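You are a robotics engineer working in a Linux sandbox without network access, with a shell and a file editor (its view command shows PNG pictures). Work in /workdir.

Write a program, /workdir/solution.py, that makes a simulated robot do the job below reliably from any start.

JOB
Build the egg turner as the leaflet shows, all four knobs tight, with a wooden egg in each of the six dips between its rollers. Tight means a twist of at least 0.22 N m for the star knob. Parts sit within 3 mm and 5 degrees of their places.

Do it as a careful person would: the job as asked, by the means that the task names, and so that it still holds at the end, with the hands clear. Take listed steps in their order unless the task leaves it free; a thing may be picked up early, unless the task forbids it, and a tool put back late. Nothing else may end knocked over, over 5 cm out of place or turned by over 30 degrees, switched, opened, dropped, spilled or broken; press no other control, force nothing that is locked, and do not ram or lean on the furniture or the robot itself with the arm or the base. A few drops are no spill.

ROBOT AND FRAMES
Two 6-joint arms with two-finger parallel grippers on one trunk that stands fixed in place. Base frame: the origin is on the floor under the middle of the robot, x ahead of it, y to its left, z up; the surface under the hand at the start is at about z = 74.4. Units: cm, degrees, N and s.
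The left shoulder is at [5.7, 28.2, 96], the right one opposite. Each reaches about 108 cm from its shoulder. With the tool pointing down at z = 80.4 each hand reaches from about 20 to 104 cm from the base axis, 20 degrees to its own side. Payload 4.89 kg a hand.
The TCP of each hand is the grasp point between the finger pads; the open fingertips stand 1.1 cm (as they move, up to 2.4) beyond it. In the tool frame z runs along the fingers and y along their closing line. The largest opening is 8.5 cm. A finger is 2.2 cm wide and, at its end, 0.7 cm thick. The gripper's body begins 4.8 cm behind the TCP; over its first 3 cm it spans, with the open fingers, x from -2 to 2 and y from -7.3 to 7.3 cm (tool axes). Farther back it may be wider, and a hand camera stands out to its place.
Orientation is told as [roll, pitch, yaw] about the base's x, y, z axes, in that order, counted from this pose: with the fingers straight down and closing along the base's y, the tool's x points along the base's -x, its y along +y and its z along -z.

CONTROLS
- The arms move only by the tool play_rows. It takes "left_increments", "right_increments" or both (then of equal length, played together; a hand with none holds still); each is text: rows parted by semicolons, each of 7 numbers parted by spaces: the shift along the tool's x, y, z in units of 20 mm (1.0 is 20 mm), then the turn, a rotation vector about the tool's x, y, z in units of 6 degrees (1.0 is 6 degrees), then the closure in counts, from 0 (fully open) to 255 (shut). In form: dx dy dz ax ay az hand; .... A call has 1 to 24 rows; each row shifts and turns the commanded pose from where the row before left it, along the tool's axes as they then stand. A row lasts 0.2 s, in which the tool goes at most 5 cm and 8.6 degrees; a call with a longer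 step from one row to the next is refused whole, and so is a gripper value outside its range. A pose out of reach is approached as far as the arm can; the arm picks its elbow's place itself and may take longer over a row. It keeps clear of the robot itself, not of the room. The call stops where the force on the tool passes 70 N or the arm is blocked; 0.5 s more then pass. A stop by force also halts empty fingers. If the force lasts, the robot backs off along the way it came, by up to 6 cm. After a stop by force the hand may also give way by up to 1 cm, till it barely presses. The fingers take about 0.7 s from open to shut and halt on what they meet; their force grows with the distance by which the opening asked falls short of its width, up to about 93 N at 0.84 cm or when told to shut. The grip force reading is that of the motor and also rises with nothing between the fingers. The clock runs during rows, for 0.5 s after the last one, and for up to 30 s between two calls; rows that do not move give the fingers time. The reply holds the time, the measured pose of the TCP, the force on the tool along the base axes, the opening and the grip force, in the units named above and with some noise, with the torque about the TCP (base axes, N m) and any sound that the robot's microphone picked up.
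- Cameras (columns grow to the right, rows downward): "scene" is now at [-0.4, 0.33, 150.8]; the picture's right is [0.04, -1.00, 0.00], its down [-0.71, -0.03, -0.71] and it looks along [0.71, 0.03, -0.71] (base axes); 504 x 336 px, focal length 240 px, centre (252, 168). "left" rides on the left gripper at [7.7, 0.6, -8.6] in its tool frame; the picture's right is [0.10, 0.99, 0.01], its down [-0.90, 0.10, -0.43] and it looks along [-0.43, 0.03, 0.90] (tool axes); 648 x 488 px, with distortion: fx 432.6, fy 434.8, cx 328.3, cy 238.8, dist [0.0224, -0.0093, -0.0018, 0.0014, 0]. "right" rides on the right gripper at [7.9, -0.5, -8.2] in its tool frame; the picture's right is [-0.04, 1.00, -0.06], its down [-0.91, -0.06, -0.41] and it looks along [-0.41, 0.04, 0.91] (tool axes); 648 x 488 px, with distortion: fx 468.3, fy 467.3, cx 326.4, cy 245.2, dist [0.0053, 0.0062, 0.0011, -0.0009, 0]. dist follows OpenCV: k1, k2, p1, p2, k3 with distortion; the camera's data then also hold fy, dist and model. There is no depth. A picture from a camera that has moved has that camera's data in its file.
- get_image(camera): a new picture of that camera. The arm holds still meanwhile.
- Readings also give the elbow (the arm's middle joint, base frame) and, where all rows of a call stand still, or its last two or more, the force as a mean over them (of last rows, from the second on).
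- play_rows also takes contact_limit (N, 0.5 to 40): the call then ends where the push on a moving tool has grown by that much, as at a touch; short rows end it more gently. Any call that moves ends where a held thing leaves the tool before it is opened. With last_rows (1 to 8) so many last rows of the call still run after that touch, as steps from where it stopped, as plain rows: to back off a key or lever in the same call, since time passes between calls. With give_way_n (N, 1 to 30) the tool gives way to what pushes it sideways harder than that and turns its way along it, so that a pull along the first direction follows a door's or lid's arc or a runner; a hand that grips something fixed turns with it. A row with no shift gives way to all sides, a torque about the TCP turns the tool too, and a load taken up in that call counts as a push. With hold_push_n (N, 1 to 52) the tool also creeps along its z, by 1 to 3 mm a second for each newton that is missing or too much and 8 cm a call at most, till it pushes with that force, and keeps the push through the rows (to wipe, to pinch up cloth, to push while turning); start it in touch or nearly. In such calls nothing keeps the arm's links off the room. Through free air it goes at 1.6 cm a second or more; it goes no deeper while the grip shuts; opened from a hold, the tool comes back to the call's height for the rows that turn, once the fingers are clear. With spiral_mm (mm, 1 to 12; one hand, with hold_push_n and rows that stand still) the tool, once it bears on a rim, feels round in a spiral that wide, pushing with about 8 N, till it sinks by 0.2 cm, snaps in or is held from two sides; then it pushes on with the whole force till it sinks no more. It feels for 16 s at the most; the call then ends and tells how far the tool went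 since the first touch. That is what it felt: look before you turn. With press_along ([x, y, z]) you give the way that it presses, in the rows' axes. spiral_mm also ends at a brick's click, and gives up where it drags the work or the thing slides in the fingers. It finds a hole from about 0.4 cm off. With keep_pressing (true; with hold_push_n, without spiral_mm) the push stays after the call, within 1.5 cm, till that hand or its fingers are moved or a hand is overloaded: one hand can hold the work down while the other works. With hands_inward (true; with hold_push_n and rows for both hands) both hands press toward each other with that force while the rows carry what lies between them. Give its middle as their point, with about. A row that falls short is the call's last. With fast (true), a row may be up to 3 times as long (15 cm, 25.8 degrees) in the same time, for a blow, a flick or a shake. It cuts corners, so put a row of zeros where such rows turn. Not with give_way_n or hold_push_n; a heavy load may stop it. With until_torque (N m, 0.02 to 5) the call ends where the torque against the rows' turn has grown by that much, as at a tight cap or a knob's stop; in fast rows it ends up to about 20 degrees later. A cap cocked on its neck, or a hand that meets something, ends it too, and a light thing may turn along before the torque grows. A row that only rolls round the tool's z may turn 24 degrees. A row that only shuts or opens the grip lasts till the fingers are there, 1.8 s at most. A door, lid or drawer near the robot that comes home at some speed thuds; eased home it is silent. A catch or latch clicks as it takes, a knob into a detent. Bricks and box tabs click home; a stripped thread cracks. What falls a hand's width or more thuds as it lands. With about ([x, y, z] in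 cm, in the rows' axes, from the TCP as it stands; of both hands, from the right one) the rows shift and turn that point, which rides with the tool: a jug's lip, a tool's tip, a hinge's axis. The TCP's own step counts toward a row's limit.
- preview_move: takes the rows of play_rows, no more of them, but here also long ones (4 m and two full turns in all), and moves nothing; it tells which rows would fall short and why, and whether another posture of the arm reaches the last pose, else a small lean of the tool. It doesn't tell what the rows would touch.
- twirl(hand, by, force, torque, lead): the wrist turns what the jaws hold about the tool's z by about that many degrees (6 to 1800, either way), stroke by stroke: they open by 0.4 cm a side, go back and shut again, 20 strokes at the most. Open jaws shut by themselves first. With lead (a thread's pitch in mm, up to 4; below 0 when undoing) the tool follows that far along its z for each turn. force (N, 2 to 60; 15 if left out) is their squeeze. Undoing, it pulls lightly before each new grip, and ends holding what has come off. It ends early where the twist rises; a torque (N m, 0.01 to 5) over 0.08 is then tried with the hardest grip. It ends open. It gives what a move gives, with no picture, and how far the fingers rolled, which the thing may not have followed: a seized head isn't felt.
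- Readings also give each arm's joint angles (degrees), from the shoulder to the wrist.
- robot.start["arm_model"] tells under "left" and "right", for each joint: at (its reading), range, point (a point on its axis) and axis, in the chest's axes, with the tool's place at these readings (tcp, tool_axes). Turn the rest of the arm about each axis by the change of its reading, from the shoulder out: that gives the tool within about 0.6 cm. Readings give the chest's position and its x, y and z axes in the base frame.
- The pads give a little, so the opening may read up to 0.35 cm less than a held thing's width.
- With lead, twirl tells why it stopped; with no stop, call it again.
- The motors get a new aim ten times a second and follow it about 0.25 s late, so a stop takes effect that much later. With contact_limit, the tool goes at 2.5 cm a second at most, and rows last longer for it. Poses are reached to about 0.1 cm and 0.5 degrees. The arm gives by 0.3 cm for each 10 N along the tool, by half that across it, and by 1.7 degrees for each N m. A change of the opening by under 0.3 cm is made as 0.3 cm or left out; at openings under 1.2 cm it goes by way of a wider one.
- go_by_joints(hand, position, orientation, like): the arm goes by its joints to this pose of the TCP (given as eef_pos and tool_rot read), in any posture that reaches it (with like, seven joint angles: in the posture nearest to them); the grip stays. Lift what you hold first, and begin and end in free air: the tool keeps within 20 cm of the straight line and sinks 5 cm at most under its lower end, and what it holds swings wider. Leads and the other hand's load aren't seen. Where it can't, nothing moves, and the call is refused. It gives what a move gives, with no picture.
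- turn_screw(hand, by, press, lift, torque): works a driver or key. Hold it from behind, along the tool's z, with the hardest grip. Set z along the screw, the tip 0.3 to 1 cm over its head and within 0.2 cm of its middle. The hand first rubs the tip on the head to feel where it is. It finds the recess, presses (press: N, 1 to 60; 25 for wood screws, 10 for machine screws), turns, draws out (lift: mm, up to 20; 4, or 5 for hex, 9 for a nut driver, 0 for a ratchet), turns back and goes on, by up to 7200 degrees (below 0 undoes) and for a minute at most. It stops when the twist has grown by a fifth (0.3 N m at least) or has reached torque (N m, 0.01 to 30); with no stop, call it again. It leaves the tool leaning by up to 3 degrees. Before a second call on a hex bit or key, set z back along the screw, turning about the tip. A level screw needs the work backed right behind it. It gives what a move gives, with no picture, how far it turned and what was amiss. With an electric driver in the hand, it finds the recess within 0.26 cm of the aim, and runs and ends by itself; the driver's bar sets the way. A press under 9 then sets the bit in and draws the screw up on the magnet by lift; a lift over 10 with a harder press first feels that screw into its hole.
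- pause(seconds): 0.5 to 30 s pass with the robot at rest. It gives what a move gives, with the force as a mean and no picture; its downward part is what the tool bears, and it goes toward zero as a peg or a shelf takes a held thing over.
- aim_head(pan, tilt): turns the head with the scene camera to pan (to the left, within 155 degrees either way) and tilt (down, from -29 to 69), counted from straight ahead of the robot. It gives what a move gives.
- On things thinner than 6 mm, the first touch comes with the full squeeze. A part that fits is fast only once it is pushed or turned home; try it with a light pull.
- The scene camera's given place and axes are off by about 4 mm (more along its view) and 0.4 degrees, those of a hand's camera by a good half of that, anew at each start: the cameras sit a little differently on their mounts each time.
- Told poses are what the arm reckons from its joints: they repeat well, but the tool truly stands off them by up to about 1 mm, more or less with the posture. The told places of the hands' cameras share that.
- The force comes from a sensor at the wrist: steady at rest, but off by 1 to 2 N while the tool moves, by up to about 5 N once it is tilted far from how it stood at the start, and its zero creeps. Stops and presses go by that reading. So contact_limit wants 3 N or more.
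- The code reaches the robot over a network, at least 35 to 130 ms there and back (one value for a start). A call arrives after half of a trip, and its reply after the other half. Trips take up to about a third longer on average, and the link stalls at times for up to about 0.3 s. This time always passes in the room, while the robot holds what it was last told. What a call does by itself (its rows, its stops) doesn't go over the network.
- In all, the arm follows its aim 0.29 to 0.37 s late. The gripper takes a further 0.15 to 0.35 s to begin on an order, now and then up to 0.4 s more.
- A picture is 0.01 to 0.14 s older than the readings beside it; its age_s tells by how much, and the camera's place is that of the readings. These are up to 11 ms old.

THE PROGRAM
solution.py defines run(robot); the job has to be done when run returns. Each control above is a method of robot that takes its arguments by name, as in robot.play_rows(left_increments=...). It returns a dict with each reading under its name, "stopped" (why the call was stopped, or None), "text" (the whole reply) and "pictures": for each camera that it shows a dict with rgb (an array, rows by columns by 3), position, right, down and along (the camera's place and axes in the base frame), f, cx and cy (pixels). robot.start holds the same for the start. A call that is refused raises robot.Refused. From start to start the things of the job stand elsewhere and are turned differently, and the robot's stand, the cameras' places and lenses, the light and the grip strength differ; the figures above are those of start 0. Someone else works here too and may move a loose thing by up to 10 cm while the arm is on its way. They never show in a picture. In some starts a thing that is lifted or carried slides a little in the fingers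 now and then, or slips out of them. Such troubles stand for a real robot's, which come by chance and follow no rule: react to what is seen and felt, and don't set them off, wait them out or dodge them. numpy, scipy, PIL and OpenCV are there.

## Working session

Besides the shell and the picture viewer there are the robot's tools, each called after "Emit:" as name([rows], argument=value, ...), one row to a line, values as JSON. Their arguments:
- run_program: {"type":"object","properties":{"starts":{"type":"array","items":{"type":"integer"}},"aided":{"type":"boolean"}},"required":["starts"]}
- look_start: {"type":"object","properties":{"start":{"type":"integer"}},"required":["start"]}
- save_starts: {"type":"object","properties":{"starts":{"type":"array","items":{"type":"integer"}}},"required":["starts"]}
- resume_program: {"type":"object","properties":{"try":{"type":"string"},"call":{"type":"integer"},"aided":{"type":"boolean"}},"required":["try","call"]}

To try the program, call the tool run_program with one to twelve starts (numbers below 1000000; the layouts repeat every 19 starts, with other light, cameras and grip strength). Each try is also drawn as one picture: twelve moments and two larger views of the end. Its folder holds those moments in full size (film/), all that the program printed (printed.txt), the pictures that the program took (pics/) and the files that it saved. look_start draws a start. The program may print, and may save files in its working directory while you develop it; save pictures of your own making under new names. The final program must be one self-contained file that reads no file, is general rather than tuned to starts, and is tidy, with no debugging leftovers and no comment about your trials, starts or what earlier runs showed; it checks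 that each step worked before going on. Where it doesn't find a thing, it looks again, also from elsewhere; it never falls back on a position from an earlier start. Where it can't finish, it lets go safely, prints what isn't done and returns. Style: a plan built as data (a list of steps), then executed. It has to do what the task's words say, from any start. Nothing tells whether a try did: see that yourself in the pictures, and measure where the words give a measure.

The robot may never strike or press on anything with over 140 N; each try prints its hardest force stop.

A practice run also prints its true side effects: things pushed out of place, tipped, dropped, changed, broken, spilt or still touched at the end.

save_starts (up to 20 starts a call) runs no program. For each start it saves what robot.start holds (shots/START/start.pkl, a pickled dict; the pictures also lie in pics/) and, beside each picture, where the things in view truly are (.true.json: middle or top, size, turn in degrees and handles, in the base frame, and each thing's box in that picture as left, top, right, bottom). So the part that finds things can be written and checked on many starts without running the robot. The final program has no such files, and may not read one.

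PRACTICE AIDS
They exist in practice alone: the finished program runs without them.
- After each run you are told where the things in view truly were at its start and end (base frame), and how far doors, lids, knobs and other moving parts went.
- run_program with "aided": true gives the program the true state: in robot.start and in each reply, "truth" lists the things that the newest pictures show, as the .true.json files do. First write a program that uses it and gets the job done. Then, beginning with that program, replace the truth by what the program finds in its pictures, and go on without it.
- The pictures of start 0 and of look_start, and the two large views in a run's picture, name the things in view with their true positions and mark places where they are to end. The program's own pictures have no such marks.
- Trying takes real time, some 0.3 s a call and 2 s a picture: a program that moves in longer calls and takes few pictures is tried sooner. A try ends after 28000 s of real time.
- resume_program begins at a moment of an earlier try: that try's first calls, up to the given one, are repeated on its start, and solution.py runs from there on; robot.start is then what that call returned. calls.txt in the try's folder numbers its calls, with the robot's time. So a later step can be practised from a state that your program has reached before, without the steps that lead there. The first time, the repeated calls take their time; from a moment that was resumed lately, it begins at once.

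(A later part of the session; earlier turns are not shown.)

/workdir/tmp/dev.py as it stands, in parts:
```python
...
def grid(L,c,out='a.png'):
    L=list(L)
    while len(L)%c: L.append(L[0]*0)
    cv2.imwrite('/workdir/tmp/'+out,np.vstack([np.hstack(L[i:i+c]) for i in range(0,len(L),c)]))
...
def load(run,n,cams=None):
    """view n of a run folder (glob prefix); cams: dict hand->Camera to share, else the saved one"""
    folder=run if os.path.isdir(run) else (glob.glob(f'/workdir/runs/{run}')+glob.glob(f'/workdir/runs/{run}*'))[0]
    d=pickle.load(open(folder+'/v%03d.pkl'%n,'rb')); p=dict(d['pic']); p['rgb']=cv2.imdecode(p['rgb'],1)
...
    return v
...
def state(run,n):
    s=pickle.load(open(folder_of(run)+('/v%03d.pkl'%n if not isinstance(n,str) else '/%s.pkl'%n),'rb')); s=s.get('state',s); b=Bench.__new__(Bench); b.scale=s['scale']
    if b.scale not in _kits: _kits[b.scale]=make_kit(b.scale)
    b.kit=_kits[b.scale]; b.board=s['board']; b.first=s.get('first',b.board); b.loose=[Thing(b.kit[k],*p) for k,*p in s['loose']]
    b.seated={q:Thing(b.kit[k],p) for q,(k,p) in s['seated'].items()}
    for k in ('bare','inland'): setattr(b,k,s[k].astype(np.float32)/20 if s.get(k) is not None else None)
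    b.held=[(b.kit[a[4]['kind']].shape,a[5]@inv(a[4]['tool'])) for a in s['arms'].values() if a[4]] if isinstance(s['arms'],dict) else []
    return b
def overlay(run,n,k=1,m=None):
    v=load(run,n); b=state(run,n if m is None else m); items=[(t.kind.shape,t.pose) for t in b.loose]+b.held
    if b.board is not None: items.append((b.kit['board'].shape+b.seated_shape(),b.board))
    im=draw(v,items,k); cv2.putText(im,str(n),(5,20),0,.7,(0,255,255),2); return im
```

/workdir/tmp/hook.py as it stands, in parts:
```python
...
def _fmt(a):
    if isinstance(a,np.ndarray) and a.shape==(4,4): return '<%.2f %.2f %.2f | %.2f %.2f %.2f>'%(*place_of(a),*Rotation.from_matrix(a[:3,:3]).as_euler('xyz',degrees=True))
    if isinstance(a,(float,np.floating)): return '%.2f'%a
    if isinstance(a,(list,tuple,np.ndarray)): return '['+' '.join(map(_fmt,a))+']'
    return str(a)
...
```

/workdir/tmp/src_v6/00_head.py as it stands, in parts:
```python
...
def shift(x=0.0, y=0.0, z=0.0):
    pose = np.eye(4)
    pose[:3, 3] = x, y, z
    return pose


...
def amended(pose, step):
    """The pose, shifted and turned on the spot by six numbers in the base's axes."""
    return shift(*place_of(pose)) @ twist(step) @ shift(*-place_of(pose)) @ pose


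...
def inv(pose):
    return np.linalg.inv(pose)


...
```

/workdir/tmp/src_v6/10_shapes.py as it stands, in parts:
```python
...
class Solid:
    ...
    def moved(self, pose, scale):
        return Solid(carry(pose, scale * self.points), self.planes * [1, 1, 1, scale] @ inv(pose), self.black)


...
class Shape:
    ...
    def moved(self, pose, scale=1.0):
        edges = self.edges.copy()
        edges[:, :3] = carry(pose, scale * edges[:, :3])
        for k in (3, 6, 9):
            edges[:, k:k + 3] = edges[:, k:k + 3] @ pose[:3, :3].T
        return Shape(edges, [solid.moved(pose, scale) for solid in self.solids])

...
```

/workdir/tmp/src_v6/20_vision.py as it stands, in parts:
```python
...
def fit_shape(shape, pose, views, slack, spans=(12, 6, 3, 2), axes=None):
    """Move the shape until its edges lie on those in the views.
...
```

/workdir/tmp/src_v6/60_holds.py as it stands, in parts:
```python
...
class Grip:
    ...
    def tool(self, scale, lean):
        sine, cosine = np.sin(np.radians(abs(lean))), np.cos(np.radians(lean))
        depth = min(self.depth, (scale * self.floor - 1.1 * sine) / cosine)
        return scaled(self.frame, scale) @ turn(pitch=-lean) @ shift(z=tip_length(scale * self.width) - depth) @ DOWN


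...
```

```bash
cd /workdir && cat tmp/dev.py tmp/ed.py mk.py tmp/hook.py tmp/x4.py; awk '/CHECKPOINT/{p=0} /CHECKPOINT.*1571/{p=1} p' runs/038_start129/printed.txt | cut -c1-200 | head -60
```

```text
import glob,pickle,json,numpy as np,cv2,sys,os,re
np.set_printoptions(precision=3,suppress=True,linewidth=170)
exec(''.join(open(f).read() for f in sorted(glob.glob('/workdir/src/*.py'))))
def pklview(run,name,cam,h):
    d=pickle.load(open(glob.glob(f'/workdir/runs/{run}*')[0]+f'/{name}.pkl','rb')); r=d['read']
    return View(d,cam,shift(*r[h+'_eef_pos'])@turn(*r[h+'_tool_rot'])@DOWN,r[h+'_grip_width'])
def draw(view,items,k=1,span=3):
    im=cv2.resize((255*(view.rgb/255)**0.8*(0.6+0.4*view.clear[...,None])).astype('u1')[:,:,::-1],None,fx=k,fy=k,interpolation=cv2.INTER_CUBIC)
    for sh,pose in items:
        T=inv(view.pose)@pose; P,n,f,w=match_edges(view,sh,T,span)
        if not len(P): continue
        for a,b,c in zip(view.pixels(carry(T,P)),f,w):
            ok=c>.5 and np.linalg.norm(a-b)<span/2
            cv2.circle(im,tuple(((a+.5)*k*8-4).round().astype(int)),8,(0,255,0) if ok else (255,0,255),-1,cv2.LINE_AA,3)
    return im[::-1,::-1].copy()
def grid(L,c,out='a.png'):
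    L=list(L)
    while len(L)%c: L.append(L[0]*0)
    cv2.imwrite('/workdir/tmp/'+out,np.vstack([np.hstack(L[i:i+c]) for i in range(0,len(L),c)]))
def dimfit(build,d0,pose,views,s,slack,spans=(6,4,3,2,2),quiet=False):
    """fit named dimensions together with the pose"""
    from scipy.optimize import least_squares
    names=list(d0); d=np.array([d0[k] for k in names],float); slack=np.array(slack,float)
    for span in spans:
        sh=build(**dict(zip(names,d))).moved(np.eye(4),s); E=sh.edges
        J=np.array([(build(**dict(zip(names,d+1e-6*e))).edges[:,:3]*s-E[:,:3])/1e-6 for e in np.eye(len(d))])
        M=[]
        for v in views:
            P,n,f,w=match_edges(v,sh,inv(v.pose)@pose,span)
            idx=np.array([np.abs(E[:,:3]-p).sum(1).argmin() for p in P],int); M.append((P,n,f,w,J[:,idx]))
        def res(x):
            T=pose@twist(x[:6]*(slack>0))
            return np.concatenate([w*((v.pixels(carry(inv(v.pose)@T,P+np.tensordot(x[6:],j,1)))-f)*n).sum(1) for v,(P,n,f,w,j) in zip(views,M)]+[x[:6]*.1,x[6:]*1])
        r=least_squares(res,np.zeros(6+len(d)),loss='cauchy',f_scale=span/4)
        pose=pose@twist(r.x[:6]*(slack>0)); d=d+r.x[6:]
    if not quiet: print({k:round(float(v),3) for k,v in zip(names,d)},place_of(pose),round(yaw_of(pose),2),'med',np.median(np.abs(r.fun)).round(2))
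    return build(**dict(zip(names,d))).moved(np.eye(4),s),pose

def load(run,n,cams=None):
    """view n of a run folder (glob prefix); cams: dict hand->Camera to share, else the saved one"""
    folder=run if os.path.isdir(run) else (glob.glob(f'/workdir/runs/{run}')+glob.glob(f'/workdir/runs/{run}*'))[0]
    d=pickle.load(open(folder+'/v%03d.pkl'%n,'rb')); p=dict(d['pic']); p['rgb']=cv2.imdecode(p['rgb'],1)
    cam=cams[d['hand']] if cams else Camera(d['seat'],_bias(d.get('bias',np.eye(4))),d['table'])
    v=View(p,cam,d['told'] if 'told' in d else amended(d['tool'],-_bias(d.get('bias',np.eye(4)))),d['opening']); v.id=n; v.hand=d['hand']
    return v
def truth(s):
    return json.load(open(f'/workdir/shots/{s}/pics/000_scene.true.json'))['things']
def plain(v,k=1):
    return cv2.resize(v.rgb.astype('u1')[::-1,::-1,::-1].copy(),None,fx=k,fy=k,interpolation=cv2.INTER_AREA)
def fake_arms(s=0):
    class R: pass
    r=R(); r.start=pickle.load(open(f'/workdir/shots/{s}/start.pkl','rb')); link=Link(r)
    return Arm(link,'left'),Arm(link,'right')
_h=open('/workdir/tmp/hook.py').read(); exec(_h[:_h.index('def _look')])
def folder_of(run): return (glob.glob(f'/workdir/runs/{run}')+sorted(glob.glob(f'/workdir/runs/{run}*')))[0]
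_kits={}
def state(run,n):
    s=pickle.load(open(folder_of(run)+('/v%03d.pkl'%n if not isinstance(n,str) else '/%s.pkl'%n),'rb')); s=s.get('state',s); b=Bench.__new__(Bench); b.scale=s['scale']
    if b.scale not in _kits: _kits[b.scale]=make_kit(b.scale)
    b.kit=_kits[b.scale]; b.board=s['board']; b.first=s.get('first',b.board); b.loose=[Thing(b.kit[k],*p) for k,*p in s['loose']]
    b.seated={q:Thing(b.kit[k],p) for q,(k,p) in s['seated'].items()}
    for k in ('bare','inland'): setattr(b,k,s[k].astype(np.float32)/20 if s.get(k) is not None else None)
    b.held=[(b.kit[a[4]['kind']].shape,a[5]@inv(a[4]['tool'])) for a in s['arms'].values() if a[4]] if isinstance(s['arms'],dict) else []
    return b
def overlay(run,n,k=1,m=None):
    v=load(run,n); b=state(run,n if m is None else m); items=[(t.kind.shape,t.pose) for t in b.loose]+b.held
    if b.board is not None: items.append((b.kit['board'].shape+b.seated_shape(),b.board))
    im=draw(v,items,k); cv2.putText(im,str(n),(5,20),0,.7,(0,255,255),2); return im
import glob
def _f(n): return glob.glob(f'/workdir/src/{n}*.py')[0]
def rep(n,a,b):
    s=open(_f(n)).read(); assert s.count(a)==1,(s.count(a),a); open(_f(n),'w').write(s.replace(a,b))
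def between(n,a,b,new):
    s=open(_f(n)).read(); i=s.index(a); j=s.index(b,i) if b else len(s); open(_f(n),'w').write(s[:i]+new+s[j:])
#!/usr/bin/env python3
"""mk.py [--ck runs/X/ckN.pkl] [extra.py | code ...] : build a development solution.py"""
import sys,glob,base64,zlib
a=sys.argv[1:]; s=''.join(open(f).read() for f in sorted(glob.glob('/workdir/src/*.py')))+open('/workdir/tmp/hook.py').read()
if a and a[0]=='--ck':
    s+='\n_CK=%r\n'%base64.b64encode(zlib.compress(open(glob.glob(a[1])[0],'rb').read()))
    s+='def resumed(robot):\n    job=Job(robot); _restore(job,_pk.loads(_zl.decompress(_b64.b64decode(_CK)))); return job\n'
    s+='def run(robot):\n    job=resumed(robot); job.carry_out(PLAN); job.stand_down()\n'; a=a[2:]
for f in a: s+='\n'+(open(f).read() if f.endswith('.py') else f+'\n')
s+='\nrun=guarded(run)\n'
open('/workdir/solution.py','w').write(s); compile(s,'solution.py','exec')

# ---- development only
import pickle as _pk, time as _tm, traceback as _tb, base64 as _b64, zlib as _zl
_loud=False; _truth=[]; _n=[0]; _calls=[0]; _job=[None]; Thing.score=0
def _fmt(a):
    if isinstance(a,np.ndarray) and a.shape==(4,4): return '<%.2f %.2f %.2f | %.2f %.2f %.2f>'%(*place_of(a),*Rotation.from_matrix(a[:3,:3]).as_euler('xyz',degrees=True))
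    if isinstance(a,(float,np.floating)): return '%.2f'%a
    if isinstance(a,(list,tuple,np.ndarray)): return '['+' '.join(map(_fmt,a))+']'
    return str(a)
def note(*a): print('c%d v%d'%(_calls[0],_n[0]-1),*map(_fmt,a))
def _state(job):
    b=job.bench
    def hold(h): return h and dict(kind=h.kind.name,grip=h.grip.__dict__,tool=h.tool,width=h.width,origin=h.origin)
    return dict(scale=b.scale,board=b.board,loose=[(t.kind.name,t.pose,t.fallen) for t in b.loose],seated={k:(t.kind.name,t.pose) for k,t in b.seated.items()},
        first=b.first,arms={a.name:(a.camera.seat,a.camera.table,a.aim,a.asked,hold(a.hold),a.pose) for a in job.arms},calls=_calls[0],n=_n[0],finished=job.finished,drawn=job.drawn,bias={a.name:a.camera.bias for a in job.arms})
def _bias(b): return b if b.shape==(6,) else np.r_[b[:3,3],0,0,0]
def _restore(job,s):
    b=job.bench; b.resize(s['scale']); b.board=s['board']; b.loose=[Thing(b.kit[k],*p) for k,*p in s['loose']]
    b.seated={q:Thing(b.kit[k],p) for q,(k,p) in s['seated'].items()}; b.first=s.get('first',s['board']); job.finished=s.get('finished',set()); job.drawn=s.get('drawn',bool(s['seated']))
    for k in ('bare','inland'):
        if s.get(k) is not None: setattr(b,k,s[k].astype(np.float32)/20)
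    A=s['arms'] if isinstance(s['arms'],dict) else dict(zip(('left','right'),[(*x,None,None) for x in s['arms']]))
    for a in job.arms:
        a.camera.seat,a.camera.table,a.aim,a.asked,h,_=A[a.name]
        a.camera.bias=_bias(s.get('bias',{}).get(a.name,np.eye(4)))
        if h: a.hold=Hold(a,b.kit[h['kind']],Grip(**h['grip']),h['tool'],h['width'],h['origin'])
    _calls[0],_n[0]=s['calls'],s['n']
def _look(self):
    self.link.call('pause',seconds=.5); r=self.link.robot.get_image(camera=self.name); pic=r["pictures"][self.name]; _calls[0]+=1
    _truth[:]=r.get('truth') or []
    v=View(pic,self.camera,self.told,self.opening); v.id=_n[0]; _n[0]+=1
    d=dict(pic); d['rgb']=cv2.imencode('.png',d['rgb'])[1]
    _pk.dump(dict(pic=d,hand=self.name,told=self.told,tool=self.pose,opening=self.opening,seat=self.camera.seat,bias=self.camera.bias,table=self.camera.table,state=_state(_job[0]),truth=list(_truth)),open('v%03d.pkl'%v.id,'wb'))
    return v
Arm.look=_look
_call=Link.call
class Cap(BaseException): pass
_cap=[2300]
def _counted(self,control,**k):
    if _calls[0]>_cap[0]: raise Cap()
    _calls[0]+=1; r=_call(self,control,**k)
    extra=[l for l in r['text'].split('\n') if 'sound' in l.lower() or 'heard' in l.lower()]
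    if (r['stopped'] and (_loud or 'contact_limit' not in k and 'until_torque' not in k)) or extra: note('REPLY',control,r['stopped'],extra)
    hands=[h for h in ('left','right') if h+'_increments' in k or k.get('hand')==h] or _last[:]
    _last[:]=hands
    with open('log.txt','a') as f:
        for h in hands:
            print('c%d'%_calls[0],'%.1f'%r['clock'],control[:5],h[0],k.get(h+'_increments','').count(';')+1,*['%s=%s'%(a[:5],_fmt(b)) for a,b in k.items() if 'increm' not in a and a!='seconds'],
                  _fmt(r[h+'_eef_pos']),_fmt(r[h+'_tool_rot']),'F',_fmt(r.get(h+'_mean force',r[h+'_ft_force'])),'T',_fmt(r[h+'_ft_torque']),'w',r[h+'_grip_width'],r[h+'_grasp_force'],*['other '+_fmt(a.reading('ft_force')) for a in _job[0].arms if a.pressing and a.name!=h],(r['stopped'] or '')[11:110],file=f)
    return r
_last=['right']
Link.call=_counted
_init=Job.__init__
def _init2(self,robot): _init(self,robot); _job[0]=self
Job.__init__=_init2
_go=Arm.go
def _go2(self,*w,**k):
    _go(self,*w,**k); t=self.within_reach(w[-1])
    if self.asked==0: return
    if np.linalg.norm(place_of(t-self.pose))>.4 or angle_between(t,self.pose)>1.3: note('OFF COURSE',self.name,inv(t)@self.pose,self.posture(t))
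Arm.go=_go2
def checkpoint(text=''):
    s=_state(_job[0]); b=_job[0].bench
    for k in ('bare','inland'):
        if getattr(b,k) is not None: s[k]=np.clip(getattr(b,k)*20,0,255).astype('u1')
    _pk.dump(s,open('ck%d.pkl'%_calls[0],'wb')); note('== CHECKPOINT',text,'clock',_job[0].arms[0].link.reply['clock'],_tm.strftime('%H:%M'))
def _wrap(name):
    f=getattr(Job,name)
    def g(self,*a):
        checkpoint(name+' '+(a[0].kind if a else '')); return f(self,*a)
    setattr(Job,name,g)
    for s in PLAN:
        if s.finish is f: s.finish=g
for _k in ('mount','nudge','tighten','take_stock','stand_down'): _wrap(_k)
def guarded(f):
    def run(robot):
        try: f(robot)
        except Cap: print('CRASH: call cap')
        except Exception: print('CRASH',_tb.format_exc()[-1200:])
        print(' '*3000)
    return run
def run(robot):
    job=resumed(robot)
    task,step,seat=next(job.tasks(PLAN))
    try: task(job,step,seat)
    except Trouble as t: print(t)
    for a in job.arms: a.look()
```

```bash
cd /workdir && awk '/^c1571/{p=1} p' runs/038_start129/printed.txt | cut -c1-170 | head -62; grep -h "hold bar" runs/038_*/printed.txt | cut -c1-150
```

```text
c1571 v139 board 0.90 0.97 219 <0.02 0.01 0.00 | 0.00 0.00 -0.00>
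c1571 v139    seat roller [-9.30 -1.40] True 0.87 119 <0.17 0.06 -0.01 | 0.00 0.64 0.19>
c1571 v139    seat roller [-3.10 -1.40] True 0.93 113 <0.04 0.04 -0.02 | 0.00 1.22 0.15>
c1571 v139    seat roller [3.10 -1.40] True 0.89 110 <0.15 -0.05 -0.01 | 0.00 0.66 -0.08>
c1571 v139    seat roller [9.30 -1.40] True 0.94 109 <-0.13 -0.06 -0.01 | -0.01 1.27 -0.63>
c1571 v139 == CHECKPOINT mount bar clock 2495.00 23:35
c1571 v139 hold bar [0 9.40 6.20 0] left <-0.00 0.99 3.93 | -0.00 -30.00 -90.00> 4.99 None
c1574 v140 follow bar 0.88 156 <-0.01 0.06 -0.00 | 0.00 0.00 0.07>
c1577 v141 follow bar 0.89 143 <0.03 -0.05 -0.00 | 0.00 0.00 0.07>
c1581 v141 width 1.52 1.56
c1583 v141 pull 0.60 0.90
c1587 v142 in hand 0.96 108 <0.33 -0.02 0.36 | -0.00 3.92 -0.00>
c1589 v143 in hand 0.47 107 <0.32 0.00 0.01 | -0.00 0.00 -0.00>
c1589 v143 board 0.85 0.77 99 <0.00 0.00 0.00 | 0.00 0.00 -0.01>
c1592 v144 in hand 0.49 108 <0.00 0.00 0.00 | 0.00 0.00 0.00>
c1595 v144 lowered True 1.49
c1596 v144 lowered True 1.49
c1598 v144 pull 0.60 0.48
c1602 v145 in hand 0.93 97 <0.13 -0.06 0.19 | 0.00 0.12 -0.00>
c1604 v146 in hand 0.50 108 <0.01 0.00 0.00 | 0.00 0.00 -0.00>
c1604 v146 board 0.85 0.77 80 <0.00 -0.00 0.00 | 0.00 0.00 0.01>
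c1607 v147 in hand 0.45 108 <-0.02 -0.00 0.00 | -0.00 0.00 0.00>
c1610 v147 lowered True 1.51
c1611 v147 lowered True 1.51
c1613 v147 pull 0.60 0.42
c1617 v148 in hand 0.95 97 <0.12 -0.08 0.20 | -0.00 -0.06 0.00>
c1619 v149 in hand 0.45 107 <0.00 -0.00 0.00 | -0.00 0.00 0.00>
c1619 v149 board 0.85 0.75 85 <0.02 -0.00 0.00 | 0.00 0.00 -0.03>
c1622 v150 in hand 0.53 109 <-0.01 0.00 0.00 | 0.00 0.00 0.00>
c1625 v150 lowered True 1.50
c1626 v150 lowered True 1.49
c1628 v150 pull 0.60 0.18
c1632 v151 in hand 0.94 97 <0.13 -0.05 0.17 | 0.00 0.32 -0.00>
c1634 v152 in hand 0.46 107 <-0.02 0.00 0.00 | 0.00 0.00 -0.00>
c1634 v152 board 0.85 0.79 87 <-0.00 0.00 0.00 | 0.00 0.00 0.00>
c1637 v153 in hand 0.49 106 <0.00 0.01 0.00 | 0.00 0.00 -0.00>
c1640 v153 lowered True 1.48
c1641 v153 lowered True 1.47
c1643 v153 pull 0.60 0.60
c1647 v154 in hand 0.94 98 <0.12 -0.07 0.18 | 0.00 -0.46 0.00>
c1649 v155 in hand 0.48 107 <0.04 0.00 0.00 | 0.00 0.00 -0.00>
c1649 v155 board 0.87 0.82 75 <-0.01 -0.00 0.00 | 0.00 0.00 0.02>
c1652 v156 in hand 0.51 107 <-0.04 0.00 0.00 | 0.00 0.00 -0.00>
c1655 v156 lowered True 1.48
c1656 v156 lowered True 1.48
c1658 v156 pull 0.60 0.33
c1662 v157 in hand 0.95 98 <0.11 -0.07 0.18 | 0.00 -0.45 0.00>
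c1664 v158 in hand 0.51 106 <-0.00 0.00 0.01 | 0.00 0.00 -0.00>
c1664 v158 board 0.87 0.83 89 <0.00 0.01 0.00 | 0.00 0.00 -0.02>
c1667 v159 in hand 0.50 107 <0.02 0.00 0.00 | 0.00 0.00 0.00>
c1670 v159 lowered True 1.49
c1671 v159 lowered True 1.48
c1673 v159 pull 0.60 0.61
Setback: the bar does not go into its seat.
c1674 v159 == CHECKPOINT take_stock bar clock 2609.20 23:37
Setback: the bar slipped out of the fingers.
c1676 v159 == CHECKPOINT take_stock bar clock 2615.80 23:37
c1705 v167 board 0.92 0.94 408 <-0.05 0.01 0.00 | 0.00 0.00 -0.01>
c1714 v170 board 0.88 0.94 621 <-0.01 -0.01 0.00 | 0.00 0.00 0.02>
c1714 v170    seat roller [-9.30 -1.40] True 0.90 315 <0.19 0.04 0.01 | -0.00 0.33 -0.02>
c1714 v170    seat roller [-3.10 -1.40] True 0.94 331 <-0.03 0.02 0.00 | 0.00 0.34 -0.01>
c1714 v170    seat roller [3.10 -1.40] True 0.88 358 <0.15 -0.06 -0.00 | 0.00 0.29 0.00>
c1186 v100 hold bar [0 9.40 6.20 0] left <-3.35 0.00 2.58 | 0.00 0.00 0.00> 1.85 None
c1106 v106 hold bar [0 9.40 6.20 0] left <-3.46 0.00 2.60 | 0.00 0.00 0.00> 2.22 None
c1049 v116 hold bar [0 9.40 6.20 0] left <-0.00 -0.20 4.28 | 0.00 -6.00 90.00> 2.62 None
c1050 v100 hold bar [0 9.40 6.20 0] left <-0.00 0.59 4.11 | -0.00 -18.00 -90.00> 3.38 None
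c974 v103 hold bar [0 9.40 6.20 0] left <-10.64 0.00 2.78 | 0.00 -24.00 0.00> 7.01 None
c1182 v119 hold bar [0 9.40 6.20 0] left <0.00 0.00 4.04 | 0.00 0.00 -90.00> 2.27 None
c1571 v139 hold bar [0 9.40 6.20 0] left <-0.00 0.99 3.93 | -0.00 -30.00 -90.00> 4.99 None
c1738 v176 hold bar [0 9.40 6.20 0] left <-0.00 0.99 3.93 | -0.00 -30.00 -90.00> 10.92 <76.41 -0.65 104.12 | -45.00 -75.00 45.00>
c917 v103 hold bar [0 9.40 6.20 0] left <-0.00 0.39 4.04 | 0.00 -12.00 -90.00> 2.86 None
c1172 v128 hold bar [0 9.40 6.20 0] left <3.26 -0.00 2.64 | 0.00 -6.00 180.00> 2.13 None
c923 v97 hold bar [0 9.40 6.20 0] left <-0.00 0.39 4.16 | 0.00 -12.00 -90.00> 2.80 None
c1005 v100 hold bar [0 9.40 6.20 0] left <-0.00 0.59 3.94 | -0.00 -18.00 -90.00> 3.58 None
c960 v100 hold bar [0 9.40 6.20 0] left <-0.00 0.39 4.09 | 0.00 -12.00 -90.00> 2.89 None
```

```bash
cd /workdir && for r in runs/038_* runs/036_* runs/031_*; do echo $r; awk '/hold bar/{p=1} /CHECKPOINT/{p=0} p' $r/printed.txt | grep -E "hold bar|width|in hand|lowered|seat bar" | cut -c1-130 | head -8; done 2>/dev/null | head -150
```

```text
runs/038_start116
c1186 v100 hold bar [0 9.40 6.20 0] left <-3.35 0.00 2.58 | 0.00 0.00 0.00> 1.85 None
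c1197 v102 width 1.23 1.26
c1203 v103 in hand 0.95 83 <0.00 0.01 -0.03 | 0.00 -0.38 0.00>
c1205 v104 in hand 0.80 43 <-0.06 0.01 -0.01 | 0.00 0.00 0.00>
c1208 v105 in hand 0.84 43 <-0.00 -0.01 -0.00 | 0.00 0.00 0.00>
c1211 v105 lowered True 0.09
c1217 v106    seat bar [0 9.40] True 0.97 141 <0.10 0.02 -0.01 | 0.00 0.00 179.93>
runs/038_start117
c1106 v106 hold bar [0 9.40 6.20 0] left <-3.46 0.00 2.60 | 0.00 0.00 0.00> 2.22 None
c1117 v108 width 1.28 1.30
c1123 v109 in hand 0.92 82 <-0.01 0.04 -0.05 | 0.00 0.08 -0.00>
c1125 v110 in hand 0.90 45 <-0.04 0.00 -0.01 | -0.00 0.00 -0.00>
c1128 v111 in hand 0.91 46 <0.02 -0.01 -0.01 | -0.00 0.00 0.00>
c1131 v111 lowered True 0.14
c1137 v112    seat bar [0 9.40] True 0.98 144 <0.13 -0.04 -0.01 | 0.00 0.00 179.95>
runs/038_start118
c1049 v116 hold bar [0 9.40 6.20 0] left <-0.00 -0.20 4.28 | 0.00 -6.00 90.00> 2.62 None
c1060 v118 width 1.65 1.69
c1066 v119 in hand 0.93 118 <0.08 0.03 0.10 | -0.00 2.05 -0.00>
c1068 v120 in hand 0.76 97 <-0.06 -0.01 0.00 | -0.00 0.00 -0.00>
c1071 v121 in hand 0.74 98 <0.02 -0.02 0.01 | -0.00 0.00 -0.00>
c1074 v121 lowered True 0.18
c1080 v122    seat bar [0 9.40] True 0.98 152 <-0.09 0.15 -0.00 | 0.00 0.00 -0.10>
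runs/038_start119
c1050 v100 hold bar [0 9.40 6.20 0] left <-0.00 0.59 4.11 | -0.00 -18.00 -90.00> 3.38 None
c1061 v102 width 1.55 1.62
c1067 v103 in hand 0.96 116 <-0.02 -0.02 0.01 | 0.00 0.74 -0.00>
c1069 v104 in hand 0.71 110 <-0.13 0.01 0.00 | 0.00 0.00 -0.00>
c1072 v105 in hand 0.71 110 <-0.00 -0.00 -0.00 | 0.00 0.00 -0.00>
c1075 v105 lowered True 0.11
c1081 v106    seat bar [0 9.40] True 0.98 152 <0.07 0.11 0.01 | 0.00 0.00 180.00>
runs/038_start127
c974 v103 hold bar [0 9.40 6.20 0] left <-10.64 0.00 2.78 | 0.00 -24.00 0.00> 7.01 None
c985 v105 width 1.12 1.14
c992 v106 in hand 0.97 117 <0.03 -0.03 -0.00 | -0.00 0.15 -0.00>
c994 v107 in hand 0.89 12 <-0.11 0.00 -0.01 | -0.00 0.00 -0.00>
c997 v108 in hand 0.66 12 <-0.10 0.00 -0.00 | -0.00 0.00 -0.00>
c1000 v108 lowered True 0.05
c1006 v109    seat bar [0 9.40] True 0.98 154 <-0.01 0.04 -0.00 | 0.00 0.00 -0.05>
runs/038_start128
c1182 v119 hold bar [0 9.40 6.20 0] left <0.00 0.00 4.04 | 0.00 0.00 -90.00> 2.27 None
c1193 v121 width 1.44 1.51
c1199 v122 in hand 0.93 115 <-0.01 -0.01 0.07 | -0.00 0.12 0.00>
c1201 v123 in hand 0.93 118 <0.03 -0.02 0.03 | -0.00 0.00 0.00>
c1204 v124 in hand 0.96 122 <0.01 -0.00 0.02 | -0.00 0.00 -0.00>
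c1207 v124 lowered True 0.06
c1213 v125    seat bar [0 9.40] True 0.99 139 <0.08 -0.02 -0.00 | 0.00 0.00 -0.24>
runs/038_start129
c1571 v139 hold bar [0 9.40 6.20 0] left <-0.00 0.99 3.93 | -0.00 -30.00 -90.00> 4.99 None
c1581 v141 width 1.52 1.56
c1587 v142 in hand 0.96 108 <0.33 -0.02 0.36 | -0.00 3.92 -0.00>
c1589 v143 in hand 0.47 107 <0.32 0.00 0.01 | -0.00 0.00 -0.00>
c1592 v144 in hand 0.49 108 <0.00 0.00 0.00 | 0.00 0.00 0.00>
c1595 v144 lowered True 1.49
c1596 v144 lowered True 1.49
c1602 v145 in hand 0.93 97 <0.13 -0.06 0.19 | 0.00 0.12 -0.00>
runs/038_start134
c917 v103 hold bar [0 9.40 6.20 0] left <-0.00 0.39 4.04 | 0.00 -12.00 -90.00> 2.86 None
c928 v105 width 1.48 1.54
c934 v106 in hand 0.94 108 <-0.05 -0.00 -0.03 | -0.00 1.10 -0.00>
c936 v107 in hand 0.89 119 <-0.17 -0.02 -0.01 | -0.00 0.00 -0.00>
c939 v108 in hand 0.88 119 <-0.01 -0.01 -0.00 | 0.00 0.00 0.00>
c942 v108 lowered True 0.07
c948 v109    seat bar [0 9.40] True 0.99 154 <0.03 0.03 -0.00 | 0.00 0.00 179.98>
runs/038_start140
c1172 v128 hold bar [0 9.40 6.20 0] left <3.26 -0.00 2.64 | 0.00 -6.00 180.00> 2.13 None
c1183 v130 width 1.13 1.14
c1189 v131 in hand 0.96 68 <0.04 -0.04 -0.04 | -0.00 0.16 0.00>
c1191 v132 in hand 0.83 66 <0.11 0.03 0.00 | -0.00 0.00 0.00>
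c1194 v133 in hand 0.83 67 <-0.06 -0.01 0.00 | -0.00 0.00 0.00>
c1197 v133 lowered True 0.17
c1203 v134    seat bar [0 9.40] True 0.96 140 <0.02 -0.01 -0.00 | 0.00 0.00 -0.07>
runs/038_start142
c923 v97 hold bar [0 9.40 6.20 0] left <-0.00 0.39 4.16 | 0.00 -12.00 -90.00> 2.80 None
c934 v99 width 1.57 1.63
c940 v100 in hand 0.94 115 <0.03 -0.04 0.17 | -0.00 0.27 0.00>
c942 v101 in hand 0.59 102 <0.07 -0.01 0.00 | 0.00 0.00 0.00>
c945 v102 in hand 0.82 103 <-0.09 -0.00 0.18 | 0.00 0.00 -0.00>
c948 v102 lowered True 0.11
c954 v103    seat bar [0 9.40] True 1.00 152 <-0.11 0.13 0.00 | 0.00 0.00 -179.96>
runs/038_start143
c1005 v100 hold bar [0 9.40 6.20 0] left <-0.00 0.59 3.94 | -0.00 -18.00 -90.00> 3.58 None
c1016 v102 width 1.44 1.51
c1022 v103 in hand 0.95 109 <0.01 0.02 -0.01 | 0.00 0.24 0.00>
c1024 v104 in hand 0.68 113 <-0.05 0.00 0.00 | 0.00 0.00 0.00>
c1027 v105 in hand 0.70 113 <0.01 0.00 0.00 | 0.00 0.00 -0.00>
c1030 v105 lowered True 0.03
c1036 v106    seat bar [0 9.40] True 0.99 154 <-0.05 -0.01 -0.01 | 0.00 0.00 -179.87>
runs/038_start144
c960 v100 hold bar [0 9.40 6.20 0] left <-0.00 0.39 4.09 | 0.00 -12.00 -90.00> 2.89 None
c971 v102 width 1.53 1.58
c977 v103 in hand 0.95 119 <0.02 0.05 -0.02 | 0.00 1.01 0.00>
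c979 v104 in hand 0.65 111 <-0.02 -0.01 -0.00 | 0.00 0.00 0.00>
c982 v105 in hand 0.71 111 <0.04 -0.01 0.01 | -0.00 0.00 -0.00>
c985 v105 lowered True 0.09
c991 v106    seat bar [0 9.40] True 0.96 154 <-0.03 0.05 0.00 | 0.00 0.00 179.81>
runs/036_start114
c779 v113 hold bar [0 9.40 6.20 0] left <-0.00 0.39 4.09 | 0.00 -12.00 -90.00> 2.98 None
c787 v115 width 1.53 1.57
c790 v116 in hand 0.93 108 <-0.04 0.03 -0.13 | -0.00 -0.04 -0.00>
c791 v117 in hand 0.88 127 <-0.01 0.01 0.02 | -0.00 0.00 -0.00>
c793 v118 in hand 0.96 129 <-0.03 0.01 0.01 | -0.00 0.00 -0.00>
c795 v118 lowered True 0.14
c800 v119    seat bar [0 9.40] True 1.00 150 <-0.06 0.06 0.00 | 0.00 0.00 179.98>
runs/036_start116
c1141 v167 hold bar [0 9.40 6.20 0] left <-3.35 0.00 2.58 | 0.00 0.00 0.00> 1.88 None
c1149 v169 width 1.23 1.26
c1152 v170 in hand 0.96 83 <0.04 -0.02 -0.04 | 0.00 -0.22 0.00>
c1153 v171 in hand 0.83 43 <0.01 -0.02 -0.01 | 0.00 0.00 -0.00>
c1155 v172 in hand 0.83 43 <-0.01 0.01 -0.00 | 0.00 0.00 0.00>
c1157 v172 lowered True 0.20
c1162 v173    seat bar [0 9.40] True 0.98 137 <0.18 -0.01 -0.01 | 0.00 0.00 179.73>
runs/036_start117
runs/036_start118
runs/036_start119
runs/036_start120
c834 v109 hold bar [0 9.40 6.20 0] left <-0.00 0.59 4.22 | -0.00 -18.00 -90.00> 3.41 None
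c842 v111 width 1.64 1.71
c845 v112 in hand 0.92 110 <0.05 0.02 0.06 | 0.00 1.63 0.00>
c846 v113 in hand 0.82 95 <-0.08 -0.01 0.00 | 0.00 0.00 0.00>
c848 v114 in hand 0.85 95 <-0.00 -0.01 0.02 | -0.00 0.00 -0.00>
c850 v114 lowered True 0.07
c855 v115    seat bar [0 9.40] True 1.00 152 <0.02 0.06 -0.01 | 0.00 0.00 -179.85>
runs/036_start122
c926 v149 hold bar [0 9.40 6.20 0] left <-0.00 0.39 4.23 | 0.00 -12.00 -90.00> 3.18 None
c934 v151 width 1.63 1.67
c937 v152 in hand 0.95 109 <-0.03 0.05 -0.18 | -0.00 0.35 0.00>
c938 v153 in hand 0.83 110 <-0.13 -0.01 0.01 | -0.00 0.00 0.00>
c940 v154 in hand 0.90 112 <-0.01 -0.02 0.00 | -0.00 0.00 0.00>
c942 v154 lowered True 0.86
c943 v154 lowered False -0.10
c948 v155    seat bar [0 9.40] True 0.98 152 <0.07 -0.03 -0.01 | 0.00 0.00 179.86>
runs/036_start126
c896 v113 hold bar [0 9.40 6.20 0] left <-0.00 0.77 3.94 | -0.00 -24.00 -90.00> 4.18 None
c904 v115 width 1.50 1.55
c907 v116 in hand 0.94 107 <0.05 -0.02 0.11 | -0.00 1.06 -0.00>
c908 v117 in hand 0.94 106 <-0.13 0.00 0.01 | -0.00 0.00 -0.00>
c910 v118 in hand 0.94 106 <-0.01 0.01 0.02 | -0.00 0.00 -0.00>
c912 v118 lowered True 0.10
c917 v119    seat bar [0 9.40] True 1.00 154 <-0.00 0.08 -0.00 | 0.00 0.00 179.94>
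runs/036_start127
runs/036_start128
runs/036_start129
runs/036_start132
c969 v125 hold bar [0 9.40 6.20 0] left <-0.00 -0.59 3.93 | 0.00 -18.00 90.00> 3.32 None
c977 v127 width 1.45 1.50
c1012 v141 hold bar [0 9.40 6.20 0] left <-0.00 -0.59 3.93 | 0.00 -18.00 90.00> 3.36 None
c1019 v143 width 1.45 1.50
c1051 v157 hold bar [0 9.40 6.20 0] left <-0.00 -0.59 3.93 | 0.00 -18.00 90.00> 3.39 None
```

```bash
cd /workdir && cat > tmp/b1.py <<'E'
exec(open('/workdir/tmp/dev.py').read())
grid([overlay('038_start129',142),overlay('038_start129',143),overlay('038_start129',144),overlay('038_start144',104)],2)
E
python3 tmp/b1.py
```

```text
(no output)
```

View /workdir/tmp/a.png

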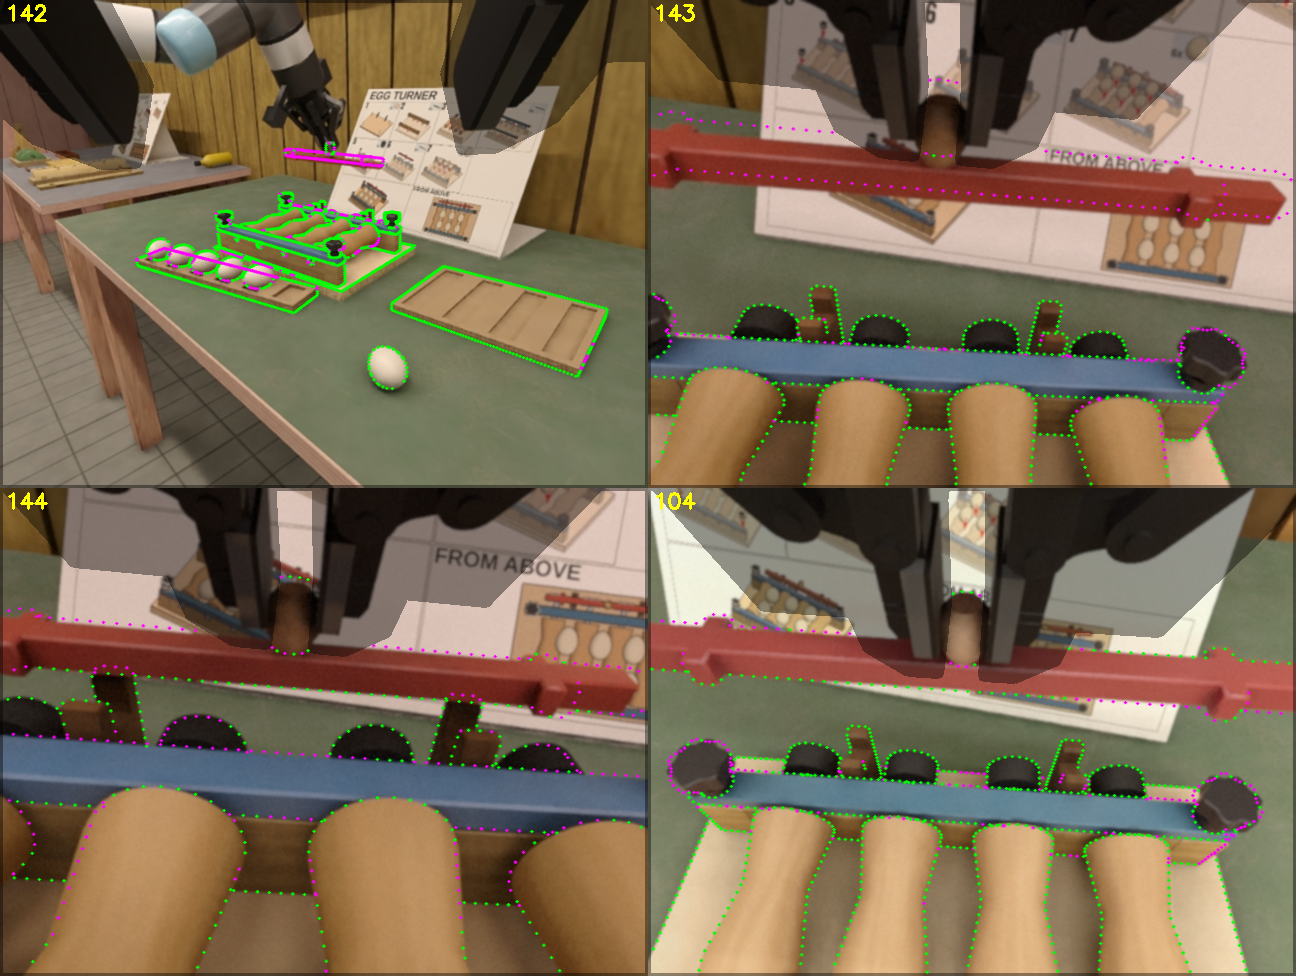

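```bash
cd /workdir && cat > tmp/b2.py <<'E'
exec(open('/workdir/tmp/dev.py').read())
import time
cases=[('038_start129',143),('038_start129',144),('038_start129',146),('038_start144',104),('038_start119',104),('038_start142',101),('038_start143',104),('038_start118',120),('038_start134',107),('038_start128',123),('038_start116',104),('038_start127',107),('038_start140',132)]
for run,n in cases:
    v=load(run,n); b=state(run,n); sh,pose=b.held[0]; tool=amended(v.tool,v.camera.bias)
    shape=sh.moved(inv(tool)@pose)
    out=[]
    for slack in [(0.1,0.02,0.02,0,0,0),(0.1,0.02,0.1,0,0,0),(0.15,0.02,0.15,0,2,0),(0.15,0.05,0.15,0.3,2,0.3)]:
        f=max((fit_shape(shape,tool@shift(x,0,z),[v],slack) for x in np.arange(-.9,1,.3) for z in (0,.3,.6)),key=lambda f:f.support*f.count)
        out.append('%.2f %d %s'%(f.support,f.count,_fmt(inv(tool)@f.pose)))
    print(run,n); print('   '+'\n   '.join(out))
E
python3 tmp/b2.py
```

```text
038_start129 143
   0.91 115 <0.04 0.00 0.60 | -0.00 0.00 -0.00>
   0.91 115 <0.04 0.00 0.59 | -0.00 0.00 -0.00>
   0.92 115 <0.08 0.00 0.58 | 0.00 -0.82 -0.00>
   0.93 115 <0.10 0.01 0.55 | -0.13 -0.93 -0.21>
038_start129 144
   0.85 115 <-0.29 -0.00 0.60 | 0.00 0.00 0.00>
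   0.86 115 <-0.27 0.01 0.56 | 0.00 0.00 0.00>
   0.90 115 <-0.16 0.00 0.55 | 0.00 -2.21 0.00>
   0.93 115 <-0.17 0.01 0.53 | -0.04 -1.52 -0.17>
038_start129 146
   0.88 115 <-0.31 -0.00 0.61 | 0.00 0.00 -0.00>
   0.89 115 <-0.31 -0.01 0.62 | 0.00 0.00 -0.00>
   0.88 115 <-0.36 -0.00 0.64 | 0.00 0.69 -0.00>
   0.91 115 <-0.29 -0.01 0.61 | 0.01 -0.34 -0.10>
038_start144 104
   0.67 112 <-0.03 -0.00 0.01 | 0.00 0.00 0.00>
   0.65 112 <-0.04 -0.00 0.03 | 0.00 0.00 0.00>
   0.67 112 <0.17 0.01 -0.03 | 0.00 -2.87 0.00>
   0.85 113 <-0.28 -0.08 0.27 | 0.45 1.98 -0.10>
038_start119 104
   0.73 114 <-0.30 0.00 0.31 | 0.00 0.00 -0.00>
   0.70 115 <-0.36 -0.00 0.41 | 0.00 0.00 -0.00>
   0.75 112 <-0.44 0.00 0.22 | 0.00 3.29 0.00>
   0.88 111 <-0.24 -0.00 0.09 | -0.07 1.26 0.24>
038_start142 101
   0.85 104 <-0.08 0.00 0.30 | 0.00 0.00 0.00>
   0.88 104 <-0.11 -0.01 0.36 | 0.00 0.00 0.00>
   0.87 105 <-0.19 -0.01 0.38 | 0.00 1.19 0.00>
   0.87 103 <-0.29 0.03 0.45 | -0.05 2.22 -0.03>
038_start143 104
   0.69 113 <-0.06 0.00 0.01 | 0.00 0.00 0.00>
   0.70 113 <-0.09 -0.00 0.07 | 0.00 0.00 0.00>
   0.68 118 <-0.40 0.00 0.28 | 0.00 3.22 0.00>
   0.92 113 <-0.31 0.02 0.17 | 0.16 3.08 -0.29>
038_start118 120
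   0.84 99 <-0.21 -0.00 0.30 | -0.00 0.00 -0.00>
   0.79 101 <-0.28 -0.00 0.42 | -0.00 0.00 -0.00>
   0.85 98 <0.12 0.00 0.07 | -0.00 -3.30 -0.00>
   0.90 98 <0.10 0.03 0.12 | -0.09 -3.42 0.09>
038_start134 107
   0.90 119 <-0.16 -0.02 -0.02 | -0.00 0.00 -0.00>
   0.91 118 <-0.14 -0.01 -0.06 | -0.00 0.00 -0.00>
   0.91 118 <-0.19 -0.00 -0.06 | -0.00 0.86 -0.00>
   0.88 121 <-0.36 -0.07 0.10 | 0.32 2.11 0.21>
038_start128 123
   0.93 118 <0.04 -0.02 0.03 | -0.00 0.00 0.00>
   0.98 119 <0.01 -0.01 0.09 | -0.00 0.00 0.00>
   0.97 118 <0.07 -0.00 0.10 | -0.00 -1.14 0.00>
   0.98 118 <0.08 -0.00 0.10 | 0.03 -1.27 -0.01>
038_start116 104
   0.81 43 <-0.07 0.01 -0.01 | 0.00 0.00 0.00>
   0.87 43 <0.01 0.02 -0.10 | 0.00 0.00 0.00>
   0.81 43 <-0.02 0.02 0.01 | -0.00 1.64 0.00>
   0.82 43 <-0.02 0.02 0.03 | -0.02 1.84 -0.02>
038_start127 107
   0.92 13 <-0.86 -0.01 0.60 | -0.00 0.00 -0.00>
   0.90 14 <-0.75 -0.01 0.47 | -0.00 0.00 -0.00>
   1.00 13 <-0.20 -0.00 0.46 | -0.00 -1.71 -0.00>
   0.99 13 <-0.31 -0.01 0.57 | 0.02 -1.81 0.01>
038_start140 132
   0.83 66 <0.11 0.03 0.00 | -0.00 0.00 0.00>
   0.83 69 <0.11 0.03 0.10 | -0.00 0.00 0.00>
   0.80 72 <0.08 0.03 0.18 | -0.00 1.01 0.00>
   0.83 71 <0.08 0.04 0.19 | -0.08 1.01 -0.07>
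```

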